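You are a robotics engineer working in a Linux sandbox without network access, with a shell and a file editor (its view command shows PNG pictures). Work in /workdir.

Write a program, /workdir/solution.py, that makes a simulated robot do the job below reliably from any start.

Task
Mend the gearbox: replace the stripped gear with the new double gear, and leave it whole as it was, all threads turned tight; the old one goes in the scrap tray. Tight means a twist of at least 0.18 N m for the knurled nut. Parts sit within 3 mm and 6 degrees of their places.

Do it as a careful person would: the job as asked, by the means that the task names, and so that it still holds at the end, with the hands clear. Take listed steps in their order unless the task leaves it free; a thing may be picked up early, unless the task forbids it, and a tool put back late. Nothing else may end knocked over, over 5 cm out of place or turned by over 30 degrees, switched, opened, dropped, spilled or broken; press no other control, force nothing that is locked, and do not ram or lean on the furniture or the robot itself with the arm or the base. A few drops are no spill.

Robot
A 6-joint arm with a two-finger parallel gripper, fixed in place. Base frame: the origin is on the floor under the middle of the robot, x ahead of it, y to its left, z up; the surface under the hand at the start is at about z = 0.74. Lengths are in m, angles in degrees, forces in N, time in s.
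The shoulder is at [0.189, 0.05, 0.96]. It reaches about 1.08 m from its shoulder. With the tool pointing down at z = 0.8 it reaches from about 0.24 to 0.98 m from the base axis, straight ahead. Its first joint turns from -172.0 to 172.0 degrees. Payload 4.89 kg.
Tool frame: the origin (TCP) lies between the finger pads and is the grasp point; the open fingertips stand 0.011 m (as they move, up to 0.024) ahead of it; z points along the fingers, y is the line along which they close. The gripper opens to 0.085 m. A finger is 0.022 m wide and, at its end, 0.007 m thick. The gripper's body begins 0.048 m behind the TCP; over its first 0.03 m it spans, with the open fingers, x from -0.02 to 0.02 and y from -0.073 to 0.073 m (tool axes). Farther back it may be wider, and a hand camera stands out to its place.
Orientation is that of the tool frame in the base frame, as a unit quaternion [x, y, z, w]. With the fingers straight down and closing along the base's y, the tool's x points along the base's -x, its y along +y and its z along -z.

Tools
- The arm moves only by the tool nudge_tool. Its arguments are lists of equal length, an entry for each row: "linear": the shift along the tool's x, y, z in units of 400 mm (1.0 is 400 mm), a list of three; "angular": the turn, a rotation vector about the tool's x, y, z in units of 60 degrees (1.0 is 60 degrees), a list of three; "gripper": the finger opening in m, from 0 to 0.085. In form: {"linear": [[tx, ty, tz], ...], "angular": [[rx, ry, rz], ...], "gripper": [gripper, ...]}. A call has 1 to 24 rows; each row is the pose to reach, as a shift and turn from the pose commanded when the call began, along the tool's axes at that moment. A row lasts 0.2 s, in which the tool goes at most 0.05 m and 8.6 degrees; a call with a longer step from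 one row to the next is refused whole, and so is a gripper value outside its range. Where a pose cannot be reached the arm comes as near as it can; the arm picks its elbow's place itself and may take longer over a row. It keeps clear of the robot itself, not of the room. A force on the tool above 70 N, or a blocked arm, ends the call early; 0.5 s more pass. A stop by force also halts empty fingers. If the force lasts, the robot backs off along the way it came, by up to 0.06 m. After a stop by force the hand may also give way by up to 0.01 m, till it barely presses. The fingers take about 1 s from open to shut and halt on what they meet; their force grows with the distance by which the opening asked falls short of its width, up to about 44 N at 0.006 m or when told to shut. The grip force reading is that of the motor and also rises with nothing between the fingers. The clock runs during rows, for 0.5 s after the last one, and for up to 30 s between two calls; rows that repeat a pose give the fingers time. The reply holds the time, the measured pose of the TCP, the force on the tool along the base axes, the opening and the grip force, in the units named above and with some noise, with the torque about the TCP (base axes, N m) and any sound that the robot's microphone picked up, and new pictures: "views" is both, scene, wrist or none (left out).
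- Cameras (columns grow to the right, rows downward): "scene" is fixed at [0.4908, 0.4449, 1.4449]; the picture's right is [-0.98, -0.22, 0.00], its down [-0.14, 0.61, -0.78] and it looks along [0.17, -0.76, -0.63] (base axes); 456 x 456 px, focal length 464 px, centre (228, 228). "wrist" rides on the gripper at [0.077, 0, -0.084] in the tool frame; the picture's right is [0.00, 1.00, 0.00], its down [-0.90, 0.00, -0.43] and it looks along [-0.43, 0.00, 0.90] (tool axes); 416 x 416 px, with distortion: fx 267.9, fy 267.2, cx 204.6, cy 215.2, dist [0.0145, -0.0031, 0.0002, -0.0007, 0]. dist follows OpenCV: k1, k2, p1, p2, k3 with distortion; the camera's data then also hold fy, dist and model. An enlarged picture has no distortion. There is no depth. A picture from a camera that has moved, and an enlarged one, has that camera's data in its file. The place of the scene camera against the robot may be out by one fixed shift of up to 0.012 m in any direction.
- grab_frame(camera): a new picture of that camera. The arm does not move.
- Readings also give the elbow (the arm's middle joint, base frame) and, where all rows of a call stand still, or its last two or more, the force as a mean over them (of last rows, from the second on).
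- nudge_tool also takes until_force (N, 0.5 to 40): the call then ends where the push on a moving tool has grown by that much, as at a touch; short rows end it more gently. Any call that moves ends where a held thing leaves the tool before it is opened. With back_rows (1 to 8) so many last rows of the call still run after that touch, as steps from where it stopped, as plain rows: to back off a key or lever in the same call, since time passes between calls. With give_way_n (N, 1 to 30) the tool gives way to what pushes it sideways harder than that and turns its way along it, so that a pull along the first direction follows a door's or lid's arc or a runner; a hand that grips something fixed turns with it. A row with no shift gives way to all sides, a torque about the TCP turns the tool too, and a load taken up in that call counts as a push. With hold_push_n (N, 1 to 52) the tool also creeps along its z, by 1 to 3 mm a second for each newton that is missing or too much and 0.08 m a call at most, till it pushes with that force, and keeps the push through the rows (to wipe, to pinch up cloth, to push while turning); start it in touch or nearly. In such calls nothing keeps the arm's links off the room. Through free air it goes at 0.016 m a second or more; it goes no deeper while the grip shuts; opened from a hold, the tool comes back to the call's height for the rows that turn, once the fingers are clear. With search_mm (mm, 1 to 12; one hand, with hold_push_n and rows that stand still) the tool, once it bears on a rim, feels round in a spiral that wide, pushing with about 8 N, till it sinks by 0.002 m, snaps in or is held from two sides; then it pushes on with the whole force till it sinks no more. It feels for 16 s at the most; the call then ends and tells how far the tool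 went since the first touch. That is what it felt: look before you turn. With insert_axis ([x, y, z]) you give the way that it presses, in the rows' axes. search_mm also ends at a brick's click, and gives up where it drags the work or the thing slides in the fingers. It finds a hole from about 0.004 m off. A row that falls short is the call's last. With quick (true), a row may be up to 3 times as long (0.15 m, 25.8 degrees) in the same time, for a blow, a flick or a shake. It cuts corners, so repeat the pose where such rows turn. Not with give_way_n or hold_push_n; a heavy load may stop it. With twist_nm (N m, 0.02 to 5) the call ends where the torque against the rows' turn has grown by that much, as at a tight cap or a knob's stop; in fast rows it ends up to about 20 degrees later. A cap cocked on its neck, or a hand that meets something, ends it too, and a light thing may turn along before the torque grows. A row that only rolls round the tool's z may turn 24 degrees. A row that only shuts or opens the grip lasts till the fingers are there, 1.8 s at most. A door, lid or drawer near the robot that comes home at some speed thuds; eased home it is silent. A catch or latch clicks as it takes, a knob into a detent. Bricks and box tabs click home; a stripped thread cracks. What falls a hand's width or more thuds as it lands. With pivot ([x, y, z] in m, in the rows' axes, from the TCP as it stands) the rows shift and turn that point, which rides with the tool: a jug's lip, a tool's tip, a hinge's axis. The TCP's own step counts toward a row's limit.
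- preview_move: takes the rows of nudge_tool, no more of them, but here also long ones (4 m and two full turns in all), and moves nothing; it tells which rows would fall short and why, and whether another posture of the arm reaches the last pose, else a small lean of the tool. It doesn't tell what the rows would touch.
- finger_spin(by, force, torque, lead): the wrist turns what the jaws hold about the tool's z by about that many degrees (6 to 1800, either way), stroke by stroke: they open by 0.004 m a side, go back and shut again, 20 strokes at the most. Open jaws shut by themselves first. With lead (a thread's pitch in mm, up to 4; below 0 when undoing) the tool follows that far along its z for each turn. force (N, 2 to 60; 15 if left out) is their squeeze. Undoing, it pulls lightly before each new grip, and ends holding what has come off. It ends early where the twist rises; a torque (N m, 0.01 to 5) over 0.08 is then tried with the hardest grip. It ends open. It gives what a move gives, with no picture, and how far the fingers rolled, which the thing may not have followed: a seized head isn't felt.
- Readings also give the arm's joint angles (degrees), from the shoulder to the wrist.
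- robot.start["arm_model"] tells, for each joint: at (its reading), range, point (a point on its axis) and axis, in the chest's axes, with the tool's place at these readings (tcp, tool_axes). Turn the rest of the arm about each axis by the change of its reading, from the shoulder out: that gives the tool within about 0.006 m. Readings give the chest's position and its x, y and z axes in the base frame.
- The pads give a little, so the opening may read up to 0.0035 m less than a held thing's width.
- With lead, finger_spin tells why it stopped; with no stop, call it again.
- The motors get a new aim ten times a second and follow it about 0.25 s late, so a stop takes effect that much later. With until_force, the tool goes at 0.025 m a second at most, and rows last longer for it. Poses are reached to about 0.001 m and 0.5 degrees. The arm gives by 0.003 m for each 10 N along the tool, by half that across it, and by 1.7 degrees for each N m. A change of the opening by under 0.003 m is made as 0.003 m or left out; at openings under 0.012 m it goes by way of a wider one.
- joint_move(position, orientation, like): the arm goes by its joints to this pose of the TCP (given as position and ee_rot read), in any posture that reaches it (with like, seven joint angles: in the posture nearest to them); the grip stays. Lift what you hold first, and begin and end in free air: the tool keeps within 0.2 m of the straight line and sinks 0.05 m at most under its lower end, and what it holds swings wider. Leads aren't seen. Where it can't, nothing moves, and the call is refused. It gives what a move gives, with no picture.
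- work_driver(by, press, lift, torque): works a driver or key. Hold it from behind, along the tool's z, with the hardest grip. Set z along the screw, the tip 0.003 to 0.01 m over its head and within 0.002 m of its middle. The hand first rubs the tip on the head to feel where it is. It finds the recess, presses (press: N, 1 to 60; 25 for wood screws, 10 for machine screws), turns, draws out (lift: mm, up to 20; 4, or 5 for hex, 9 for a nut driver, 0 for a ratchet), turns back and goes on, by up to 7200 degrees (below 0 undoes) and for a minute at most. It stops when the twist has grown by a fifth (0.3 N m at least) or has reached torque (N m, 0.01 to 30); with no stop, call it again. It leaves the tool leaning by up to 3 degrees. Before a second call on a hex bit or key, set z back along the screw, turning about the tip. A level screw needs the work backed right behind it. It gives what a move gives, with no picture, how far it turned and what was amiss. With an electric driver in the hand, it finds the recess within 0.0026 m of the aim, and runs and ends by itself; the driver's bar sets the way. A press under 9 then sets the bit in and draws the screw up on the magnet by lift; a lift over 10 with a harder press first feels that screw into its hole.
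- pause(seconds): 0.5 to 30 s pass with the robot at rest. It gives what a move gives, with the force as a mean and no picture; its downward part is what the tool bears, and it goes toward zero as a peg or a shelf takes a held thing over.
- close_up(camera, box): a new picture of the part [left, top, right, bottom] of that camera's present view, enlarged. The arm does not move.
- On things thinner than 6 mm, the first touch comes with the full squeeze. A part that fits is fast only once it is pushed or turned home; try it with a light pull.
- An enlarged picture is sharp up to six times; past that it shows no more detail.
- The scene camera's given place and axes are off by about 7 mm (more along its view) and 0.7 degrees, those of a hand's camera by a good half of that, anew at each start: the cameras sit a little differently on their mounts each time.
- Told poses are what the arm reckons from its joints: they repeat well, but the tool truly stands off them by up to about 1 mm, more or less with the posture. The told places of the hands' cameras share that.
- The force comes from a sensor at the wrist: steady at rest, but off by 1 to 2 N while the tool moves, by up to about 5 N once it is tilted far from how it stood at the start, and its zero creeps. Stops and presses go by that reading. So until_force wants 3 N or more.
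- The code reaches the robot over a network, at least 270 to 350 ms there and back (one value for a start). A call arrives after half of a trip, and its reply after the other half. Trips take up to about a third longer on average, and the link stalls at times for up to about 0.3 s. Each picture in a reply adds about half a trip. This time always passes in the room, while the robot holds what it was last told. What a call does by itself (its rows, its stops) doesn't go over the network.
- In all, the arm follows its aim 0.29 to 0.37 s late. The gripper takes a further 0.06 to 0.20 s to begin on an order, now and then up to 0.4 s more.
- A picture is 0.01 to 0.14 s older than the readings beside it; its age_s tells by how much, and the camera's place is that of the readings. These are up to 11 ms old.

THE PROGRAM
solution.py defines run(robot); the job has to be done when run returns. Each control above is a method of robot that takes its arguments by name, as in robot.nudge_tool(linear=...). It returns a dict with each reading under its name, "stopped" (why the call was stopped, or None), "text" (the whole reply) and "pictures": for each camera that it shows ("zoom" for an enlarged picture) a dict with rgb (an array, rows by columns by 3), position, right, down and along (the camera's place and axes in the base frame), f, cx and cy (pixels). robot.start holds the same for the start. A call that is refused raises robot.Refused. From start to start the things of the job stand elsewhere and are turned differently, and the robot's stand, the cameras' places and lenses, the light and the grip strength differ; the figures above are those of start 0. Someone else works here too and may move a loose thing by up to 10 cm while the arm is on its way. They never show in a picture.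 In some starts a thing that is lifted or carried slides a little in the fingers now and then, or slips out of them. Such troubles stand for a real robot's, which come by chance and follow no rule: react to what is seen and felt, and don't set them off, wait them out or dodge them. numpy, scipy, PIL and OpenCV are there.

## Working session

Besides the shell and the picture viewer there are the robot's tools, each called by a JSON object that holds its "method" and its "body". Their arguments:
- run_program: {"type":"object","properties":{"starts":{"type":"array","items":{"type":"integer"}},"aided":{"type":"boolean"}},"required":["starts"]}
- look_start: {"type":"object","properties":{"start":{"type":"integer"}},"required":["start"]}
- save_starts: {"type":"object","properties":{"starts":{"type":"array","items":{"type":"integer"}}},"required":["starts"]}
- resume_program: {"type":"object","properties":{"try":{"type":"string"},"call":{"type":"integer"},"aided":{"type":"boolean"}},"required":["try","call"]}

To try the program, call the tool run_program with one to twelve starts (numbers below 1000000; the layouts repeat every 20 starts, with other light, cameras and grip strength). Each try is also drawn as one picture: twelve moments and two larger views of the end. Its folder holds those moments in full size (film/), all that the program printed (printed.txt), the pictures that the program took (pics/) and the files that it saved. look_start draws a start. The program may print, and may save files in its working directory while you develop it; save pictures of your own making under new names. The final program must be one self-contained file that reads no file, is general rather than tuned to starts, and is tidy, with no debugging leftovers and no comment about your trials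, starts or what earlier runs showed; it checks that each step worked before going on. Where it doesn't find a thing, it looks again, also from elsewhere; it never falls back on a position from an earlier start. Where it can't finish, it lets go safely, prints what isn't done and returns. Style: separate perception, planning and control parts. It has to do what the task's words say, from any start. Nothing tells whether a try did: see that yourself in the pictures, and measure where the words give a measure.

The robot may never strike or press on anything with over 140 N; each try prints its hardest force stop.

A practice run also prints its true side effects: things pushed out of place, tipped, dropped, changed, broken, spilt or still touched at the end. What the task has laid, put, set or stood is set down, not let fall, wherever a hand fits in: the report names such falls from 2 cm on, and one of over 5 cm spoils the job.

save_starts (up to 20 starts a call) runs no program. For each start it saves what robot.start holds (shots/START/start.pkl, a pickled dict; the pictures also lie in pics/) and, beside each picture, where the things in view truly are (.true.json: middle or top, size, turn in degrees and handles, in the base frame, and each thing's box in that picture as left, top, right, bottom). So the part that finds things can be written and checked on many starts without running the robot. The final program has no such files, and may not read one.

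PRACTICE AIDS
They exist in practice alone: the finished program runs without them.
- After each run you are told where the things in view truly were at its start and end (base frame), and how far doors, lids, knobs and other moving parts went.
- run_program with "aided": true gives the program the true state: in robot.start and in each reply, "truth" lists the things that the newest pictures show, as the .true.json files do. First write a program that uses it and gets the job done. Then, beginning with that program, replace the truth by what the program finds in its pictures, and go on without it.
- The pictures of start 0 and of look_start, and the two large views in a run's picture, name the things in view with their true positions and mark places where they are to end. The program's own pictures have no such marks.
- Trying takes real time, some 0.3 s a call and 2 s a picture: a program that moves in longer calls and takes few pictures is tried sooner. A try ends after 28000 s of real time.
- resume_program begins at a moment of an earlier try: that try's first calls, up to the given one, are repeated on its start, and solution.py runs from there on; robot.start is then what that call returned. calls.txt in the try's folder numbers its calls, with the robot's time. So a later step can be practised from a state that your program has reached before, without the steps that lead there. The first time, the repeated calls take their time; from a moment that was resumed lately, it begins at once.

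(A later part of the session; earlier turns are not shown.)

```bash
cd /workdir && ls && wc -l src/* dev/*.py && cat src/a_model.py
```

```text
dev
pics
runs
shots
solution.py
src
start0
  209 src/a_model.py
  295 src/b_see.py
  232 src/c_plan.py
  157 src/d_control.py
  490 src/e_job.py
   27 dev/base.py
   15 dev/build.py
   33 dev/cal.py
   12 dev/col.py
   14 dev/ev.py
   13 dev/geo.py
   11 dev/k.py
   25 dev/lib.py
   10 dev/mont.py
   15 dev/ov.py
    5 dev/sf.py
   20 dev/t1.py
    7 dev/t2.py
    9 dev/t3.py
   11 dev/t4.py
   17 dev/t5.py
   84 dev/tail.py
   34 dev/vis.py
 1745 total
"""Mend the gearbox: take it apart, swap the stripped gear for the new one, put it together again.

The file has five parts: geometry and part models, perception, planning, control, and the job.
Lengths are in metres and angles in radians, unless a name or a unit says otherwise.
"""
import itertools

import cv2
import numpy as np
from scipy.ndimage import map_coordinates
from scipy.optimize import least_squares
from scipy.spatial.transform import Rotation

MM = 1e-3
DEG = np.pi / 180
UP = np.array([0.0, 0.0, 1.0])


class Trouble(Exception):
    """A step cannot be finished; the message says why."""


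# ======================================================================================
# Geometry and part models
# ======================================================================================

class Pose:
    """A rigid transform."""

    def __init__(self, p=(0.0, 0.0, 0.0), rot=None):
        self.p = np.array(p, float)
        self.rot = Rotation.identity() if rot is None else rot

    def __mul__(self, other):
        return Pose(self.apply(other.p), self.rot * other.rot)

    def inv(self):
        return Pose(-self.rot.inv().apply(self.p), self.rot.inv())

    def apply(self, points):
        return np.asarray(points, float) @ self.rot.as_matrix().T + self.p

    def shifted(self, shift):
        return Pose(self.p + shift, self.rot)

    def raised(self, height):
        return self.shifted(UP * height)

    def at_height(self, z):
        return self.raised(z - self.p[2])

    def varied(self, change):
        """Shifted by change[:3] and turned about its own origin by change[3:6], in outer axes."""
        return Pose(self.p + change[:3], Rotation.from_rotvec(change[3:6]) * self.rot)

    def turned(self, angle):
        return self.varied([0, 0, 0, 0, 0, angle])

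    @property
    def yaw(self):
        x = self.rot.apply([1, 0, 0])
        return np.arctan2(x[1], x[0])

    @property
    def tilt(self):
        return np.arccos(np.clip(self.rot.apply(UP)[2], -1, 1))


def level(p, yaw=0.0):
    return Pose(p, Rotation.from_euler("z", yaw))


def wrap(angle, period=2 * np.pi):
    return (angle + period / 2) % period - period / 2


def heading(angle):
    return np.array([np.cos(angle), np.sin(angle), 0.0])


def apart(a, b):
    """Horizontal distance between two points."""
    return float(np.hypot(a[0] - b[0], a[1] - b[1]))


def circle(radius, x=0.0, corners=32):
    angle = np.arange(corners) * 2 * np.pi / corners
    return np.column_stack([x + radius * np.cos(angle), radius * np.sin(angle)])


def rectangle(length, width, corner=0.0):
    outline = []
    for quarter, (sx, sy) in enumerate([(1, 1), (-1, 1), (-1, -1), (1, -1)]):
        for angle in (quarter + np.linspace(0, 1, 4 if corner else 1)) * np.pi / 2:
            outline.append([sx * (length / 2 - corner) + corner * np.cos(angle),
                            sy * (width / 2 - corner) + corner * np.sin(angle)])
    return np.array(outline)


def toothed_wheel(teeth, bottom, top):
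    """The prisms of a spur gear of module 2 mm, with one tooth along x."""
    pitch = teeth * MM
    tooth = pitch * np.array([1, 0]) + MM * np.array(
        [[-2.7, -1.25], [0, -1.1], [1.9, -0.35], [1.9, 0.35], [0, 1.1], [-2.7, 1.25]])
    prisms = [(circle(pitch - 2.5 * MM, corners=2 * teeth), bottom, top)]
    for angle in np.arange(teeth) * 2 * np.pi / teeth:
        c, s = np.cos(angle), np.sin(angle)
        prisms.append((tooth @ [[c, s], [-s, c]], bottom + 0.5 * MM, top - 0.7 * MM))
    return prisms


def stretch(outline, bottom, top):
    """The corners of an upright prism."""
    return np.vstack([np.column_stack([outline, np.full(len(outline), z)]) for z in (bottom, top)])


def edge_points(outline, z, spacing):
    """Points along a counter-clockwise outline at height z, with the outward normal at each."""
    rows = []
    for a, b in zip(outline, np.roll(outline, -1, axis=0)):
        length = np.linalg.norm(b - a)
        count = max(1, round(length / spacing))
        for share in (np.arange(count) + 0.5) / count:
            rows.append([*(a + share * (b - a)), z, (b - a)[1] / length, (a - b)[0] / length, 0.0])
    return np.array(rows)


class Shape:
    """A part as convex upright prisms, origin in the middle of its underside, holes in its top."""

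    def __init__(self, prisms, footprint, period, spacing, holes=()):
        self.solids = [stretch(*prism) for prism in prisms]
        self.footprint = footprint
        self.radius = np.linalg.norm(footprint, axis=1).max()
        self.height = max(top for _, _, top in prisms)
        self.outline_height = (prisms[0][1] + prisms[0][2]) / 2
        self.period = period        # turn after which the outline repeats; 0 for a round one
        self.edges = np.vstack([edge_points(outline, z, spacing)
                                for outline, bottom, top in prisms for z in {bottom, top}])
        self.rims = np.vstack([edge_points(hole[::-1], self.height, spacing) for hole in holes]
                              or [np.zeros((0, 6))])


BIG_TEETH, SMALL_TEETH = 26, 10
BIG_PITCH, SMALL_PITCH = 2 * np.pi / BIG_TEETH, 2 * np.pi / SMALL_TEETH
BORE = circle(3.25 * MM)

# Places in the gearbox: origin in the middle of the top of its plate, x towards the output gear.
PLATE_ABOVE_BOARD = 35 * MM
STUD_X = 73 * MM
STUD_TOP = 41 * MM
AXLE_TOP = 31.5 * MM
PINION_TOP = np.array([-40.0, 0, 12]) * MM
DOUBLE_SEAT = np.array([-3.7, 0, 3]) * MM
OUTPUT_SEAT = np.array([32.6, 0, 13]) * MM
BRIDGE_SEAT = np.array([0.0, 0, 25]) * MM
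NUT_SEATS = [np.array([side * STUD_X, 0, 33 * MM]) for side in (1, -1)]
GEARBOX_TOP = 47 * MM
THREAD_PITCH_MM = 1.0
NUT_TRAVEL = 6 * MM             # from where a nut's thread catches to its seat

PLATE_SHAPE = Shape([(rectangle(170 * MM, 74 * MM), -0.5 * MM, -0.5 * MM)],
                    rectangle(170 * MM, 74 * MM), np.pi, 3 * MM)
DOUBLE_SHAPE = Shape(toothed_wheel(BIG_TEETH, 0, 8 * MM) + [(circle(7.5 * MM), 8 * MM, 20 * MM)],
                     circle(26 * MM), BIG_PITCH, 1.2 * MM, [BORE])
OUTPUT_SHAPE = Shape(toothed_wheel(BIG_TEETH, 0, 8 * MM) + [(circle(7 * MM), 8 * MM, 26 * MM)],
                     circle(26 * MM), BIG_PITCH, 1.2 * MM, [BORE])
NUT_SHAPE = Shape([(circle(12.7 * MM, corners=64), 4 * MM, 14 * MM), (circle(6 * MM), 0, 4 * MM)],
                  circle(13 * MM), 0, 1.2 * MM, [circle(3.3 * MM)])
BRIDGE_SHAPE = Shape([(rectangle(168 * MM, 28 * MM, 5 * MM), 0, 8 * MM)], rectangle(168 * MM, 28 * MM),
                     np.pi, 1.5 * MM,
                     [circle(7.3 * MM, OUTPUT_SEAT[0]), circle(3.25 * MM, DOUBLE_SEAT[0], 16),
                      circle(3.5 * MM, STUD_X, 16), circle(3.5 * MM, -STUD_X, 16)])
TRAY_SHAPE = Shape([(rectangle(120 * MM, 100 * MM, 8 * MM), 0, 26 * MM)], rectangle(122 * MM, 102 * MM),
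                   np.pi, 3 * MM)
TRAY_FLOOR = 4 * MM

# What may stand above the plate and hide its edges.
GEARBOX_WORKS = [stretch(rectangle(174 * MM, 30 * MM), 0, GEARBOX_TOP),
                 stretch(circle(29 * MM, DOUBLE_SEAT[0]), 0, 12 * MM),
                 stretch(circle(29 * MM, OUTPUT_SEAT[0]), 12 * MM, 22 * MM)]

# The hand, in the tool frame.
TOOL_DOWN = Rotation.from_euler("x", np.pi)     # fingers down, camera on the side of +x
FULL_OPENING = 85 * MM


def fingertip(opening):
    """How far the fingertips stand ahead of the TCP."""
    return np.interp(opening, np.array([0, 14, 26, 40, 56, 70, 85]) * MM,
                     np.array([23.6, 24.0, 23.5, 22.3, 19.5, 15.8, 10.6]) * MM)


def hand_solids(opening):
    """Convex point sets that cover the fingers, their links and the gripper's body."""
    tip, half = fingertip(opening), opening / 2

    def slab(width, inner, outer, z):
        return [[x, y, z] for x in (-width, width) for y in (inner, outer)]

    finger = np.array(slab(11.5 * MM, half - 0.3 * MM, half + 8.5 * MM, tip + 0.5 * MM)
                      + slab(11.5 * MM, half - 0.3 * MM, half + 15 * MM, tip - 12 * MM)
                      + slab(13 * MM, half - 0.3 * MM, half + 18 * MM, tip - 40 * MM))
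    link = np.array(slab(19 * MM, half, half + 20 * MM, tip - 33 * MM)
                    + slab(20 * MM, half + 20 * MM, half + 40 * MM, tip - 50 * MM)
                    + slab(20 * MM, 8 * MM, 75 * MM, -70 * MM))
    body = np.array(slab(21 * MM, -40 * MM, 40 * MM, -47 * MM) + slab(38 * MM, -45 * MM, 45 * MM, -75 * MM))
    return [finger, link, finger * [1, -1, 1], link * [1, -1, 1], body]
```

```bash
cd /workdir && cat src/b_see.py
```

```text
# ======================================================================================
# Perception
# ======================================================================================

class Colour:
    """How a material looks: a range of hue, saturation and value, and a mix of red, green and
    blue that is higher on it than around it."""

    def __init__(self, mix, hue=(0, 360), saturation=(0, 1), value=(0.12, 1), inverse=False):
        self.mix = np.array(mix, np.float32)
        self.hue, self.saturation, self.value, self.inverse = hue, saturation, value, inverse

    def mask(self, picture):
        h, s, v = np.moveaxis(picture.hsv, -1, 0)
        inside = ((h - self.hue[0]) % 360 <= self.hue[1] - self.hue[0]) \
            & (s >= self.saturation[0]) & (s <= self.saturation[1]) \
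            & (v >= self.value[0]) & (v <= self.value[1])
        return ~inside if self.inverse else inside

    def contrast(self, picture):
        return cv2.GaussianBlur(picture.rgb @ self.mix, (0, 0), 0.9)


TEAL = Colour([-1, 0.5, 0.5], hue=(168, 209), saturation=(0.3, 1))
METAL = Colour([1, 0, 0], saturation=(0, 0.28), value=(0.3, 1))
GREEN = Colour([0, 1, -1], hue=(95, 162), saturation=(0.35, 1))
BLUE = Colour([0, -1, 1], hue=(209, 240), saturation=(0.5, 1))
ORANGE = Colour([1, 0, -1], hue=(13, 33), saturation=(0.58, 1))
BRASS = Colour([0.5, 0.5, -1], hue=(34, 65), saturation=(0.4, 1))
RED = Colour([1, -1, 0], hue=(-20, 12), saturation=(0.33, 1))
BLACK = Colour([0, -0.5, -0.5], saturation=(0, 0.33), value=(0, 0.5))
BRIGHT = Colour([0.33, 0.33, 0.33])


def told_camera(shot):
    axes = np.column_stack([shot["right"], shot["down"], shot["along"]])
    return Pose(shot["position"], Rotation.from_matrix(axes))


class Picture:
    """A picture without distortion. `mount` corrects the camera's told pose; `blockers` are
    convex point sets, such as the hand, behind which nothing is seen."""

    def __init__(self, shot, mount=Pose(), blockers=()):
        self.rgb = np.asarray(shot["rgb"], np.float32)
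        self.hsv = cv2.cvtColor(cv2.GaussianBlur(self.rgb, (0, 0), 0.7) / 255, cv2.COLOR_RGB2HSV)
        self.focal = shot["f"]
        self.centre = np.array([shot["cx"], shot["cy"]]) - 0.5
        self.told = told_camera(shot)
        self.camera = self.told * mount
        self.clear = ~self.draw(blockers, grow=2)

    def project(self, points, camera=None):
        local = (camera or self.camera).inv().apply(points)
        return local[..., :2] / np.maximum(local[..., 2:], 5 * MM) * self.focal + self.centre

    def scale(self, point):
        """Pixels per metre at a point."""
        return self.focal / max(self.camera.inv().apply(point)[2], 0.02)

    def draw(self, solids, grow=0, fine=1):
        """The mask of convex point sets, `fine` times as large as the picture."""
        canvas = np.zeros(np.array(self.rgb.shape[:2]) * fine, np.uint8)
        for solid in solids:
            pixels = np.clip((self.project(solid) + 0.5) * fine - 0.5, -3e4, 3e4)
            cv2.fillConvexPoly(canvas, cv2.convexHull(np.rint(pixels * 8).astype(np.int32)), 1, shift=3)
        if grow:
            canvas = cv2.dilate(canvas, np.ones((2 * grow + 1,) * 2, np.uint8))
        return canvas > 0


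def sample(image, pixels, order=1):
    """The image's values at pixel positions (column, row); 0 outside it."""
    return map_coordinates(np.asarray(image, np.float32), [pixels[..., 1], pixels[..., 0]], order=order)


class Plan:
    """A grid on a horizontal plane, onto which pictures are laid out as seen from above."""

    def __init__(self, centre, half, z, cell):
        self.cell = cell
        steps = np.arange(-round(half / cell), round(half / cell) + 1) * cell
        x, y = np.meshgrid(centre[0] + steps, centre[1] + steps)
        self.points = np.stack([x, y, np.full_like(x, z)], axis=-1)

    def lay(self, picture, mask):
        return sample(mask & picture.clear, picture.project(self.points))

    def stamp(self, outline, yaw, size):
        """A footprint, turned by yaw, as a square image of 2 * size + 1 cells."""
        corners = level([0, 0, 0], yaw).apply(stretch(outline, 0, 0))[:, :2] / self.cell + size
        canvas = np.zeros((2 * size + 1,) * 2, np.uint8)
        cv2.fillConvexPoly(canvas, cv2.convexHull(np.rint(corners * 8).astype(np.int32)), 1, shift=3)
        return canvas.astype(np.float32)


def total(image, stamp):
    """At each cell, the sum of the image under the stamp."""
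    return cv2.filter2D(np.asarray(image, np.float32), -1, stamp, borderType=cv2.BORDER_CONSTANT)


def find_board(picture, z):
    """The teal project board: its pose (x along its length) and size, or None."""
    plan = Plan([0.5, 0.0], 1.2, z, 6 * MM)
    mask = cv2.morphologyEx((plan.lay(picture, TEAL.mask(picture)) > 0.5).astype(np.uint8),
                            cv2.MORPH_OPEN, np.ones((5, 5), np.uint8))
    count, labels, stats, _ = cv2.connectedComponentsWithStats(mask)
    if count < 2 or stats[1:, cv2.CC_STAT_AREA].max() * plan.cell ** 2 < 0.03:
        return None
    points = plan.points[labels == 1 + stats[1:, cv2.CC_STAT_AREA].argmax()]
    centre, (length, width), angle = cv2.minAreaRect(points[:, :2].astype(np.float32))
    return level([*centre, z], (angle + (90 if width > length else 0)) * DEG)


def find_footprints(picture, shape, mask, z, centre, reach, least=0.55):
    """Rough level poses of a part that rests at height z near `centre`, best first: the places
    where its footprint is filled by the mask and the ring around it is not."""
    cell = np.clip(shape.radius / 25, 1 * MM, 2 * MM)
    plan = Plan(centre, reach + shape.radius + 10 * MM, z + shape.outline_height, cell)
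    filled, seen = plan.lay(picture, mask), plan.lay(picture, picture.clear)
    size = round((shape.radius + 10 * MM) / cell)
    ring = cv2.getStructuringElement(cv2.MORPH_ELLIPSE, (2 * round(8 * MM / cell) + 1,) * 2)
    yaws = np.arange(0, 180, 4) * DEG if shape.period == np.pi else [0.0]
    scores = []
    for yaw in yaws:
        inner = plan.stamp(shape.footprint, yaw, size)
        outer = cv2.dilate(inner, ring) - inner
        inside = total(filled, inner) / np.maximum(total(seen, inner), 0.7 * inner.sum())
        around = total(filled, outer) / np.maximum(total(seen, outer), 0.3 * outer.sum())
        scores.append(inside - around)
    best, best_yaw = np.max(scores, axis=0), np.argmax(scores, axis=0)
    best[np.linalg.norm(plan.points[..., :2] - centre[:2], axis=-1) > reach] = -1
    found = []
    while best.max() > least and len(found) < 4:
        at = np.unravel_index(best.argmax(), best.shape)
        found.append(level([*plan.points[at][:2], z], yaws[best_yaw[at]]))
        best[np.linalg.norm(plan.points - plan.points[at], axis=-1) < shape.radius] = -1
    return found


def project_edges(picture, pose, edges):
    """Pixel positions of a part's edge points, and the unit normals there that point off the part."""
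    points, outward = edges[:, :3], edges[:, 3:] * 0.1 * MM
    pixels = picture.project(pose.apply(points))
    along = picture.project(pose.apply(points + np.cross(UP, outward))) - pixels
    normals = along[:, ::-1] * [1, -1] / np.maximum(np.linalg.norm(along, axis=1, keepdims=True), 1e-9)
    side = np.sum((picture.project(pose.apply(points + outward)) - pixels) * normals, axis=1)
    return pixels, normals * np.where(side < 0, -1, 1)[:, None]


def visible_edges(picture, shape, pose, hidden_by=()):
    """The edge points that lie on the part's outline in the picture, and those of its holes' rims."""
    body = picture.draw([pose.apply(solid) for solid in shape.solids], fine=3)
    clear = picture.clear & ~picture.draw(hidden_by, grow=1)
    clear[:3], clear[-3:], clear[:, :3], clear[:, -3:] = False, False, False, False
    pixels, normals = project_edges(picture, pose, shape.edges)
    outline = sample(clear, pixels, 0) > 0
    for distance in (1.0, 2.5):
        outline &= sample(body, (pixels + distance * normals) * 3 + 1, 0) == 0
    rims = sample(clear, picture.project(pose.apply(shape.rims[:, :3])), 0) > 0
    return shape.edges[outline], shape.rims[rims]


def find_edges(image, pixels, normals, reach):
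    """Where the image falls most steeply along each normal, and how steeply."""
    steps = np.arange(-np.ceil(reach) - 0.5, np.ceil(reach) + 0.6, 0.5)
    line = pixels[:, None] + steps[None, :, None] * normals[:, None]
    across = (normals[:, ::-1] * [1, -1])[:, None]
    profile = np.mean([sample(image, line + k * across) for k in (-1, 0, 1)], axis=0)
    fall = profile[:, :-2] - profile[:, 2:]
    peak = fall.argmax(axis=1).clip(1, fall.shape[1] - 2)
    a, b, c = (fall[np.arange(len(peak)), peak + k] for k in (-1, 0, 1))
    offset = steps[peak + 1] + 0.25 * np.clip((a - c) / np.minimum(a - 2 * b + c, -1e-6), -2, 2)
    return pixels + offset[:, None] * normals, b


class Matches:
    """Edge points of a part, each paired with the nearest edge of the right kind in a picture."""

    def __init__(self, picture, shape, colour, pose, reach, hidden_by=(), holes=True):
        outline, rims = visible_edges(picture, shape, pose, hidden_by)
        self.picture, self.scale, self.expected = picture, picture.scale(pose.p), len(outline)
        rows = [np.zeros((0, 8))]
        for edges, look, on_outline in ((outline, colour, 1), (rims, BRIGHT, 0)):
            if len(edges) and (on_outline or holes):
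                pixels, normals = project_edges(picture, pose, edges)
                found, fall = find_edges(look.contrast(picture), pixels, normals,
                                         max(reach * self.scale, 1.5))
                strong = fall > max(2.5, 0.2 * np.percentile(fall, 75))
                rows.append(np.column_stack([edges[:, :3], found, normals,
                                             np.full(len(edges), on_outline)])[strong])
        rows = np.vstack(rows)
        self.points, self.found, self.normals = rows[:, :3], rows[:, 3:5], rows[:, 5:7]
        self.on_outline = rows[:, 7] > 0

    def errors(self, pose, swell=0.0, camera=None):
        """Distances from the part's edges to those found; glare makes an outline `swell`."""
        pixels = self.picture.project(pose.apply(self.points), camera)
        return np.sum((self.found - pixels) * self.normals, axis=1) / self.scale - swell * self.on_outline

    def residuals(self, pose, swell, camera=None, slack=0.15 * MM):
        """Weighted errors that pay little heed to stray edges."""
        errors = self.errors(pose, swell, camera) / slack
        weight = np.sqrt(60 / max(len(errors), 60)) * slack / (0.15 * MM)
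        return weight * np.sign(errors) * np.sqrt(np.log1p(errors ** 2))

    def agreement(self, pose, swell, camera=None):
        """The share of the expected outline that is there."""
        close = np.abs(self.errors(pose, swell, camera)) < max(0.35 * MM, 0.8 / self.scale)
        return np.sum(close & self.on_outline) / max(self.expected, 20)


def align(picture, shape, colour, guess, reach, hidden_by=()):
    """The shift across the picture and the turn that lay the part's outline best on the edges."""
    image = colour.contrast(picture)
    slope_v, slope_u = np.gradient(image)
    scale = picture.scale(guess.p)
    steps = np.arange(-reach, reach + 1e-9, max(0.4 * MM, 1 / scale)) * scale
    shifts = np.array(list(itertools.product(steps, steps)))
    turns = {0: [0.0], np.pi: np.arange(-4, 4.1, 0.8) * DEG}.get(
        shape.period, np.linspace(-0.5, 0.5, 8, endpoint=False) * shape.period)
    best = (-np.inf, guess)
    for turn in turns:
        pose = guess.turned(turn)
        outline = visible_edges(picture, shape, pose, hidden_by)[0]
        if len(outline) < 10:
            continue
        pixels, normals = project_edges(picture, pose, outline[::max(1, len(outline) // 150)])
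        at = pixels[None] + shifts[:, None]
        fall = -sample(slope_u, at, 0) * normals[:, 0] - sample(slope_v, at, 0) * normals[:, 1]
        scores = np.tanh(fall / 8).mean(axis=1)
        if scores.max() > best[0]:
            steer = np.column_stack([picture.project(pose.p + axis * MM) - picture.project(pose.p)
                                     for axis in np.eye(3)[:2]]) / MM
            best = (scores.max(), pose.shifted([*np.linalg.solve(steer, shifts[scores.argmax()]), 0]))
    return best[1]


def fit(picture, shape, colour, guess, height_play, tilt_play, reach=4 * MM, hidden_by=(), holes=True):
    """The pose of a part from its edges, and the share of its outline that agrees with that pose.
    Height and tilt are held to the guess, give or take the plays."""
    start = align(picture, shape, colour, guess, reach, hidden_by)
    plays = np.array([reach, reach, height_play, tilt_play, tilt_play,
                      5 * DEG if shape.period else 0.01 * DEG, 0.15 * MM])
    x = np.zeros(7)
    for search in np.array([1.5, 1.0, 0.6, 0.6]) * MM:
        matches = Matches(picture, shape, colour, start.varied(x * plays), search, hidden_by, holes)
        x = least_squares(lambda y: np.append(
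            matches.residuals(start.varied(y * plays), y[6] * plays[6], slack=search / 3), y), x).x
    pose = start.varied(x * plays)
    return pose, matches.agreement(pose, x[6] * plays[6])


def tooth_phase(picture, colour, top, teeth=SMALL_TEETH):
    """The direction of one tooth of a small gear, from the pattern of its top face."""
    angle = np.arange(240) * 2 * np.pi / 240
    ring = np.array([[top + radius * heading(a) for a in angle] for radius in np.arange(8.5, 11, 0.5) * MM])
    pixels = picture.project(ring)
    values, seen = sample(colour.contrast(picture), pixels), sample(picture.clear, pixels, 0)
    values = (values - np.sum(values * seen) / max(seen.sum(), 1)) * seen
    return np.angle(np.sum(values * np.exp(1j * teeth * angle))) / teeth


def gearbox_works(frame):
    return [frame.apply(solid) for solid in GEARBOX_WORKS]


def calibrate(pictures, frame):
    """The hand camera's true place on its mount, and the gearbox's pose, from pictures of the
    plate taken with the hand turned different ways. Also gives the worst picture's agreement."""
    plays = np.array([8 * MM] * 3 + [1 * DEG] * 3 + [20 * MM] * 2 + [0.01 * MM] + [0.3 * DEG] * 2
                     + [5 * DEG] + [0.3 * MM] * len(pictures))
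    starts = [align(picture, PLATE_SHAPE, METAL, frame, 20 * MM, gearbox_works(frame)) for picture in pictures]
    matches = [Matches(picture, PLATE_SHAPE, METAL, start, 4 * MM, gearbox_works(start))
               for picture, start in zip(pictures, starts)]

    def unpack(y):
        return Pose().varied(y[:6] * plays[:6]), frame.varied(y[6:12] * plays[6:12]), (y * plays)[12:]

    def residuals(y, slack):
        mount, pose, swells = unpack(y)
        return np.concatenate([y] + [m.residuals(pose, swell, m.picture.told * mount, slack)
                                     for m, swell in zip(matches, swells)])

    x = np.zeros(len(plays))
    for search in np.array([12, 4, 2, 1, 1]) * MM:
        x = least_squares(residuals, x, args=(search / 4,)).x
        mount, pose, swells = unpack(x)
        for picture in pictures:
            picture.camera = picture.told * mount
        matches = [Matches(picture, PLATE_SHAPE, METAL, pose, min(search, 3 * MM), gearbox_works(pose))
                   for picture in pictures]
    return mount, level(pose.p, pose.yaw), min(m.agreement(pose, s) for m, s in zip(matches, swells))
```

```bash
cd /workdir && cat src/c_plan.py src/d_control.py
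```

```text
# ======================================================================================
# Planning
# ======================================================================================

HOVER = 60 * MM         # how far short of a grasp the hand stops to look
JAW_ROOM = 16 * MM      # how much wider than a part the fingers open


class Part:
    """A loose part: how it looks, how it is gripped, where it belongs, and where it is."""

    def __init__(self, name, shape, colour, width, grip_height, seat, pin_top, grip_period):
        self.name, self.shape, self.colour = name, shape, colour
        self.width = width                  # across the fingers
        self.grip_height = grip_height      # of the fingertips above its underside
        self.grip_period = grip_period      # turn from one way of gripping it to the next
        self.seat = seat                    # its place in the gearbox
        self.entry = pin_top - seat[2]      # how far above its seat it meets its pin
        self.seated = True
        self.pose = None                    # where it rests, if that is known and it is not seated


def make_parts():
    """The two nuts, the bridge, the output gear, the stripped gear and the new gear."""
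    nuts = [Part("knurled nut", NUT_SHAPE, BLACK, 26 * MM, 3 * MM, seat, STUD_TOP, 30 * DEG)
            for seat in NUT_SEATS]
    bridge = Part("bearing bridge", BRIDGE_SHAPE, METAL, 28 * MM, 1.3 * MM, BRIDGE_SEAT, STUD_TOP, np.pi)
    output = Part("output gear", OUTPUT_SHAPE, BLUE, 14 * MM, 11 * MM, OUTPUT_SEAT, AXLE_TOP, 30 * DEG)
    old, new = (Part(name, DOUBLE_SHAPE, colour, 23 * MM, 9.7 * MM, DOUBLE_SEAT, AXLE_TOP, SMALL_PITCH)
                for name, colour in (("stripped gear", ORANGE), ("new double gear", GREEN)))
    new.seated = False
    return nuts, bridge, output, old, new


def hand_pose(position, yaw, lean=0.0):
    """Fingers down with the camera towards `yaw`, then the fingers swung away from it by `lean`."""
    return Pose(position, Rotation.from_euler("z", yaw) * TOOL_DOWN * Rotation.from_euler("y", -lean))


def backed_off(tool, distance):
    return tool * Pose([0, 0, -distance])


class Reach:
    """Which poses the arm can take in its present posture, from the robot's arm model."""

    MARGIN = 13 * DEG

    def __init__(self, start):
        model = start["arm_model"]
        chest = Pose(start["chest position"], Rotation.from_matrix(np.transpose(start["chest axes"])))
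        used = [i for i, (low, high) in enumerate(model["range"]) if high > low]
        self.rest = np.array(model["at"])[used] * DEG
        self.limits = np.array(model["range"])[used] * DEG + [self.MARGIN, -self.MARGIN]
        self.points = chest.apply(np.array(model["point"])[used])
        self.axes = chest.rot.apply(np.array(model["axis"])[used])
        self.tool = chest * Pose(model["tcp"], Rotation.from_matrix(np.transpose(model["tool_axes"])))
        self.base = self.points[0]

    def forward(self, joints):
        link, columns = Pose(), []
        for point, axis, turn in zip(self.points, self.axes, joints - self.rest):
            columns.append((link.apply(point), link.rot.apply(axis)))
            rot = Rotation.from_rotvec(axis * turn)
            link = link * Pose(point - rot.apply(point), rot)
        tool = link * self.tool
        return tool, np.array([[*np.cross(axis, tool.p - point), *axis] for point, axis in columns]).T

    def inward(self, point):
        """The direction from a point towards the robot."""
        return np.arctan2(self.base[1] - point[1], self.base[0] - point[0])

    def twist(self, tool):
        """How far the hand is rolled from having its camera towards the robot."""
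        return wrap(tool.yaw - self.inward(tool.p))

    def allows(self, tool):
        joints = self.rest.copy()
        joints[0] += wrap(self.inward(tool.p) - self.inward(self.tool.p))
        joints[-1] -= self.twist(tool) - self.twist(self.tool)
        for _ in range(25):
            joints = np.clip(joints, *self.limits.T)
            pose, jacobian = self.forward(joints)
            error = np.append(tool.p - pose.p, (tool.rot * pose.rot.inv()).as_rotvec())
            if np.linalg.norm(error) < 0.5 * MM:
                return True
            joints += np.clip(jacobian.T @ np.linalg.solve(jacobian @ jacobian.T + 1e-4 * np.eye(6), error),
                              -0.4, 0.4)
        return False

    def first(self, candidates):
        return next((tool for tool in candidates if self.allows(tool)), None)


class Bench:
    """What is known about the things on the table."""

    def __init__(self, table_z):
        self.board_z = table_z + 10 * MM
        self.board = self.frame = self.tray = None
        self.free = self.free_plan = None           # where the board is bare
        self.nuts, self.bridge, self.output, self.old, self.new = make_parts()
        self.parts = [*self.nuts, self.bridge, self.output, self.old, self.new]

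    @property
    def plate_z(self):
        return self.board_z + PLATE_ABOVE_BOARD

    @property
    def safe_z(self):
        """The height above which nothing on the board is in the way."""
        return self.plate_z + GEARBOX_TOP + 8 * MM

    def seat(self, part):
        return self.frame * Pose(part.seat)

    def boxes(self, skip=None):
        """The things that stand on the board, as (pose, half length, half width, height of top)."""
        boxes = [(self.frame, 86 * MM, 38 * MM, self.plate_z + 22 * MM),
                 (self.frame, 86 * MM, 14 * MM, self.plate_z + GEARBOX_TOP)]
        things = [(part.pose, part.shape) for part in self.parts if part is not skip and not part.seated]
        for pose, shape in things + [(self.tray, TRAY_SHAPE)]:
            if pose is not None:
                boxes.append((pose, *np.abs(shape.footprint).max(axis=0), pose.p[2] + shape.height))
        return boxes


def hand_points(opening, camera):
    """Points spread over the hand and its camera, in the tool frame."""
    cube = np.array(list(itertools.product((-1, 1), repeat=3))) * 22 * MM + camera.p
    return np.vstack([share * a + (1 - share) * b for solid in hand_solids(opening) + [cube]
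                      for a, b in itertools.combinations(solid, 2) for share in (0, 0.5, 1)])


def clearance(points, boxes):
    """The least distance from the points to the boxes."""
    least = np.inf
    for pose, length, width, top in boxes:
        local = level(pose.p, pose.yaw).inv().apply(points)
        beyond = np.column_stack([np.abs(local[:, :2]) - [length, width], points[:, 2] - top])
        least = min(least, np.linalg.norm(np.maximum(beyond, 0), axis=1).min())
    return least


def working_yaw(bench, reach):
    """The hand's yaw at the gearbox: fingers closing across it, the wrist near mid range."""
    return min((bench.frame.yaw, bench.frame.yaw + np.pi),
               key=lambda yaw: abs(reach.twist(hand_pose(bench.frame.p, yaw))))


def view_pose(camera, target, yaw, height, back, side=0.0, lean=0.0):
    """The tool pose that puts the camera `height` above a point, `back` from it along its own yaw."""
    place = target + UP * height + back * heading(yaw) + side * heading(yaw + np.pi / 2)
    return hand_pose(place, yaw, lean) * Pose(-camera.p)


def overview_pose(reach, camera, target, yaw, height=0.45):
    """A reachable pose from which the camera sees far around a point."""
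    return reach.first(view_pose(camera, target, yaw, rise, rise * np.tan(lean + 11 * DEG), lean=lean)
                       for rise in height * np.array([1, 0.85, 0.7]) for lean in np.arange(0, 41, 8) * DEG)


def calibration_poses(bench, reach, camera):
    """Views of the plate that differ in yaw, in height and in sideways place."""
    yaw = working_yaw(bench, reach)
    way = -np.sign(reach.twist(hand_pose(bench.frame.p, yaw))) or 1.0
    views = [(2, 0.25, 0.045, 0.0), (1, 0.35, 0.05, 0.0), (1, 0.18, 0.03, 0.0),
             (0, 0.25, 0.045, 0.085), (0, 0.25, 0.045, -0.085)]
    poses = [view_pose(camera, bench.frame.p, yaw + way * quarters * np.pi / 2, height, back, side)
             for quarters, height, back, side in views]
    return [pose for pose in poses if reach.allows(pose)]


def grasp_pose(part, pose, yaw, lean=0.0):
    """The tool pose that grips a part; a leaning hand stays higher by what its corners dip."""
    tips = pose.apply([0, 0, part.grip_height + 11 * MM * abs(np.sin(lean))])
    return backed_off(hand_pose(tips, yaw, lean), fingertip(part.width))


def plan_grasp(bench, reach, camera, part, flat_yaw, present, shunned=()):
    """A grasp of a part that rests outside the gearbox: upright if that reaches, else leaning.
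    `flat_yaw` is one hand yaw that suits the part; `shunned` are yaws that met something."""
    points, boxes = hand_points(part.width + JAW_ROOM, camera), bench.boxes(skip=part)
    options = []
    for yaw in flat_yaw + np.arange(0, 2 * np.pi - 1e-6, part.grip_period):
        for lean in np.arange(-36, 37, 4) * DEG:
            tool = grasp_pose(part, part.pose, yaw, lean)
            if lean * np.cos(reach.twist(tool)) < 0 or (lean and abs(np.cos(reach.twist(tool))) < 0.5):
                continue
            cost = 10 * abs(lean) + 0.3 * abs(reach.twist(tool)) + 0.5 * abs(wrap(yaw - present.yaw))
            cost += 5 * sum(abs(wrap(yaw - other, np.pi)) < 40 * DEG for other in shunned)
            cost += 1.0 * max(0.0, 8 - clearance(tool.apply(points), boxes) / MM)
            options.append((cost, len(options), tool))
    for _, _, tool in sorted(options):
        if all(reach.allows(pose) for pose in (tool, tool.raised(25 * MM), backed_off(tool, HOVER))):
            return tool
    raise Trouble(f"the {part.name} is out of reach")


def plan_parking(bench, reach, camera, part, held, reserved=()):
    """A level pose for a part on bare board near the gearbox, with room for the hand that holds it
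    as `held`, and from which an upright hand can take it again."""
    plan, yaw = bench.free_plan, working_yaw(bench, reach)
    boxes = bench.boxes(skip=part) + list(reserved)
    points = hand_points(part.width + JAW_ROOM, camera)
    length, width = np.abs(part.shape.footprint).max(axis=0)
    upright = hand_pose([0, 0, 0], 0) * held
    options = []
    for margin, turn in itertools.product((14 * MM, 6 * MM), (0, np.pi / 2, -np.pi / 2)):
        room = rectangle(2 * (length + margin), 2 * (max(width, part.width / 2 + JAW_ROOM) + margin))
        stamp = plan.stamp(room, yaw + turn, round((length + margin + 40 * MM) / plan.cell))
        places = plan.points[::2, ::2][total(bench.free, stamp)[::2, ::2] > stamp.sum() - 0.5]
        for place in places:
            cost = apart(place, bench.frame.p) + 0.05 * abs(turn) + 20 * (14 * MM - margin)
            options.append((cost, len(options), [*place[:2], bench.board_z], yaw + turn, room))
    for _, _, place, hand_yaw, room in sorted(options):
        spot = level(place, hand_yaw + upright.yaw)
        floor = level(place, hand_yaw).apply(edge_points(room, 0, 10 * MM)[:, :3])
        tool = spot * held.inv()
        if clearance(np.vstack([floor, spot.p]), boxes) < 2 * MM or clearance(tool.apply(points), boxes) < 8 * MM:
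            continue
        if reach.allows(tool) and reach.allows(hand_pose(spot.p + UP * 0.13, hand_yaw)):
            return spot
    raise Trouble(f"there is no free place for the {part.name}")


def meshing_phase(mate_phase, mate_teeth, direction, teeth):
    """A tooth direction for a gear that lies in `direction` from its mate, so that the two mesh."""
    ahead = (mate_phase - direction) * mate_teeth
    return direction + np.pi + (np.pi - ahead) / teeth


# ======================================================================================
# Control
# ======================================================================================

class Dropped(Trouble):
    """The held part has left the fingers."""


class Arm:
    """Moves the tool to poses in the base frame, keeping track of the pose last commanded."""

    def __init__(self, robot):
        self.robot = robot
        self.reach = Reach(robot.start)
        self.read(robot.start)
        self.resync()
        self.grip = min(self.opening, FULL_OPENING)
        self.held_width = None

    def read(self, reply):
        self.pose = Pose(reply["position"], Rotation.from_quat(reply["ee_rot"]))
        self.opening = reply["opening"]
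        self.force = np.array(reply.get("mean force", reply["ft_force"]))
        self.stopped = reply["stopped"]

    def resync(self):
        self.aim, self.readings = self.pose, 1

    def offset(self):
        return np.append(self.pose.p - self.aim.p, (self.pose.rot * self.aim.rot.inv()).as_rotvec())

    def send(self, poses, **options):
        """One call of rows. After a free move, the measured pose refines the commanded one."""
        steps = [self.aim.inv() * pose for pose in poses]
        self.read(self.robot.nudge_tool(
            linear=[(step.p / 0.4).tolist() for step in steps],
            angular=[(step.rot.as_rotvec() / (60 * DEG)).tolist() for step in steps],
            gripper=[float(self.grip)] * len(steps), **options))
        self.aim = poses[-1]
        offset = self.offset()
        short = np.linalg.norm(offset[:3]) > 4 * MM or np.linalg.norm(offset[3:]) > 2.5 * DEG
        if self.stopped or short or set(options) - {"until_force"}:
            self.resync()
        else:
            self.readings += 1
            self.aim = self.aim.varied(offset / min(self.readings, 5))
        if self.held_width and self.opening < self.held_width - 4.5 * MM:
            self.held_width = None
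            raise Dropped("the part has left the fingers")
        return not self.stopped and not short

    def line(self, target, step, **options):
        """Goes straight to a pose in rows of at most `step`; tells whether it got there."""
        start = self.aim
        change = np.append(target.p - start.p, (target.rot * start.rot.inv()).as_rotvec())
        count = int(np.ceil(max(np.linalg.norm(change[:3]) / step, np.linalg.norm(change[3:]) / (8 * DEG), 1)))
        poses = [start.varied(change * (row + 1) / count) for row in range(count)]
        if "until_force" not in options:
            poses.append(target)
        return all(self.send(poses[row:row + 24], **options) for row in range(0, len(poses), 24))

    def move(self, target):
        """A move through free air, turning the way that the wrist's range allows."""
        twists = self.reach.twist(self.aim), self.reach.twist(target)
        legs = [target]
        if abs(twists[1] - twists[0]) > 150 * DEG:
            half = Pose((self.aim.p + target.p) / 2, target.rot)
            legs.insert(0, half.turned(np.mean(twists) - self.reach.twist(half)))
        for leg in legs:
            step = 20 * MM if self.held_width else 40 * MM
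            if not self.line(leg, step) and not self.line(leg, step / 2):
                raise Trouble(f"the arm did not get where it was sent: {self.stopped or 'out of reach'}")

    def travel(self, target, least_z):
        """Moves to a pose, crossing the table with the TCP no lower than `least_z`."""
        if apart(self.aim.p, target.p) > 6 * MM or (target.rot * self.aim.rot.inv()).magnitude() > 10 * DEG:
            if self.aim.p[2] < least_z - 3 * MM:
                self.move(self.within_reach(self.aim.at_height(least_z)))
            if target.p[2] < least_z - 3 * MM:
                self.move(self.within_reach(target.at_height(least_z)))
        self.move(target)

    def within_reach(self, pose):
        """The pose, drawn in towards the robot as far as needed."""
        inward = heading(self.reach.inward(pose.p))
        return self.reach.first(pose.shifted(inward * d) for d in np.arange(0, 0.06, 0.005)) or pose

    def feel(self, target, step=2 * MM, force=4.0, **options):
        """Goes slowly towards a pose; tells whether it met something on the way."""
        return not self.line(target, step, until_force=force, **options)

    def search(self):
        """Presses lightly and feels round for the hole."""
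        self.send([self.aim] * 3, hold_push_n=8, search_mm=4)

    def twirl(self, axis, angle, push=True):
        """Turns the hand about an upright axis, pressing down lightly if asked."""
        count = int(np.ceil(abs(angle) / (8 * DEG)))
        poses = [level(axis, angle * (row + 1) / count) * Pose(-axis) * self.aim for row in range(count)]
        self.send(poses, **({"hold_push_n": 3, "give_way_n": 3} if push else {}))

    def set_fingers(self, opening):
        self.held_width = None
        if abs(opening - self.opening) > 1.5 * MM or opening != self.grip:
            self.grip = opening
            self.send([self.aim] * 3)

    def close_on(self, width):
        """Shuts the fingers; tells whether they hold something about that wide."""
        self.set_fingers(0.0)
        if -3.5 * MM < self.opening - width < 2.5 * MM:
            self.held_width = width
        return self.held_width is not None

    def spin(self, degrees, torque, width):
        """Turns a nut stroke by stroke, following its thread; gives the reason for an early end."""
        self.read(self.robot.finger_spin(by=degrees, force=30, torque=torque,
                                         lead=float(np.copysign(THREAD_PITCH_MM, degrees))))
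        self.resync()
        holding = abs(self.opening - width) < 3 * MM
        self.held_width, self.grip = (width, 0.0) if holding else (None, min(self.opening, FULL_OPENING))
        return self.stopped or ""


class Eyes:
    """Takes pictures with the hand camera and the scene camera."""

    def __init__(self, robot, arm):
        self.robot, self.arm = robot, arm
        self.lens = robot.start["pictures"]["wrist"]
        self.on_tool = arm.pose.inv() * told_camera(self.lens)
        self.mount = Pose()

    @property
    def camera(self):
        return self.on_tool * self.mount

    def scene(self):
        size = self.robot.start["pictures"]["scene"]["rgb"].shape[0]
        return Picture(self.robot.close_up(camera="scene", box=[0, 0, size, size])["pictures"]["zoom"])

    def look(self, points=None, also_hidden=()):
        """A picture from the hand camera, enlarged on the points if there are any."""
        size = self.lens["rgb"].shape[0]
        left, top, side = 0, 0, size
        if points is not None:
            local = (self.arm.pose * self.camera).inv().apply(points)
            pixels = local[:, :2] / np.maximum(local[:, 2:], 0.02) * self.lens["f"]
            pixels = np.clip(pixels + [self.lens["cx"], self.lens["cy"]], 0, size)
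            side = int(np.clip(np.ptp(pixels, axis=0).max(), size / 5, size))
            corner = (pixels.min(axis=0) + pixels.max(axis=0) - side) / 2
            left, top = (int(c) for c in np.clip(corner, 0, size - side))
        shot = self.robot.close_up(camera="wrist", box=[left, top, left + side, top + side])
        hand = [self.arm.pose.apply(solid) for solid in hand_solids(self.arm.opening)]
        return Picture(shot["pictures"]["zoom"], self.mount, hand + list(also_hidden))
```

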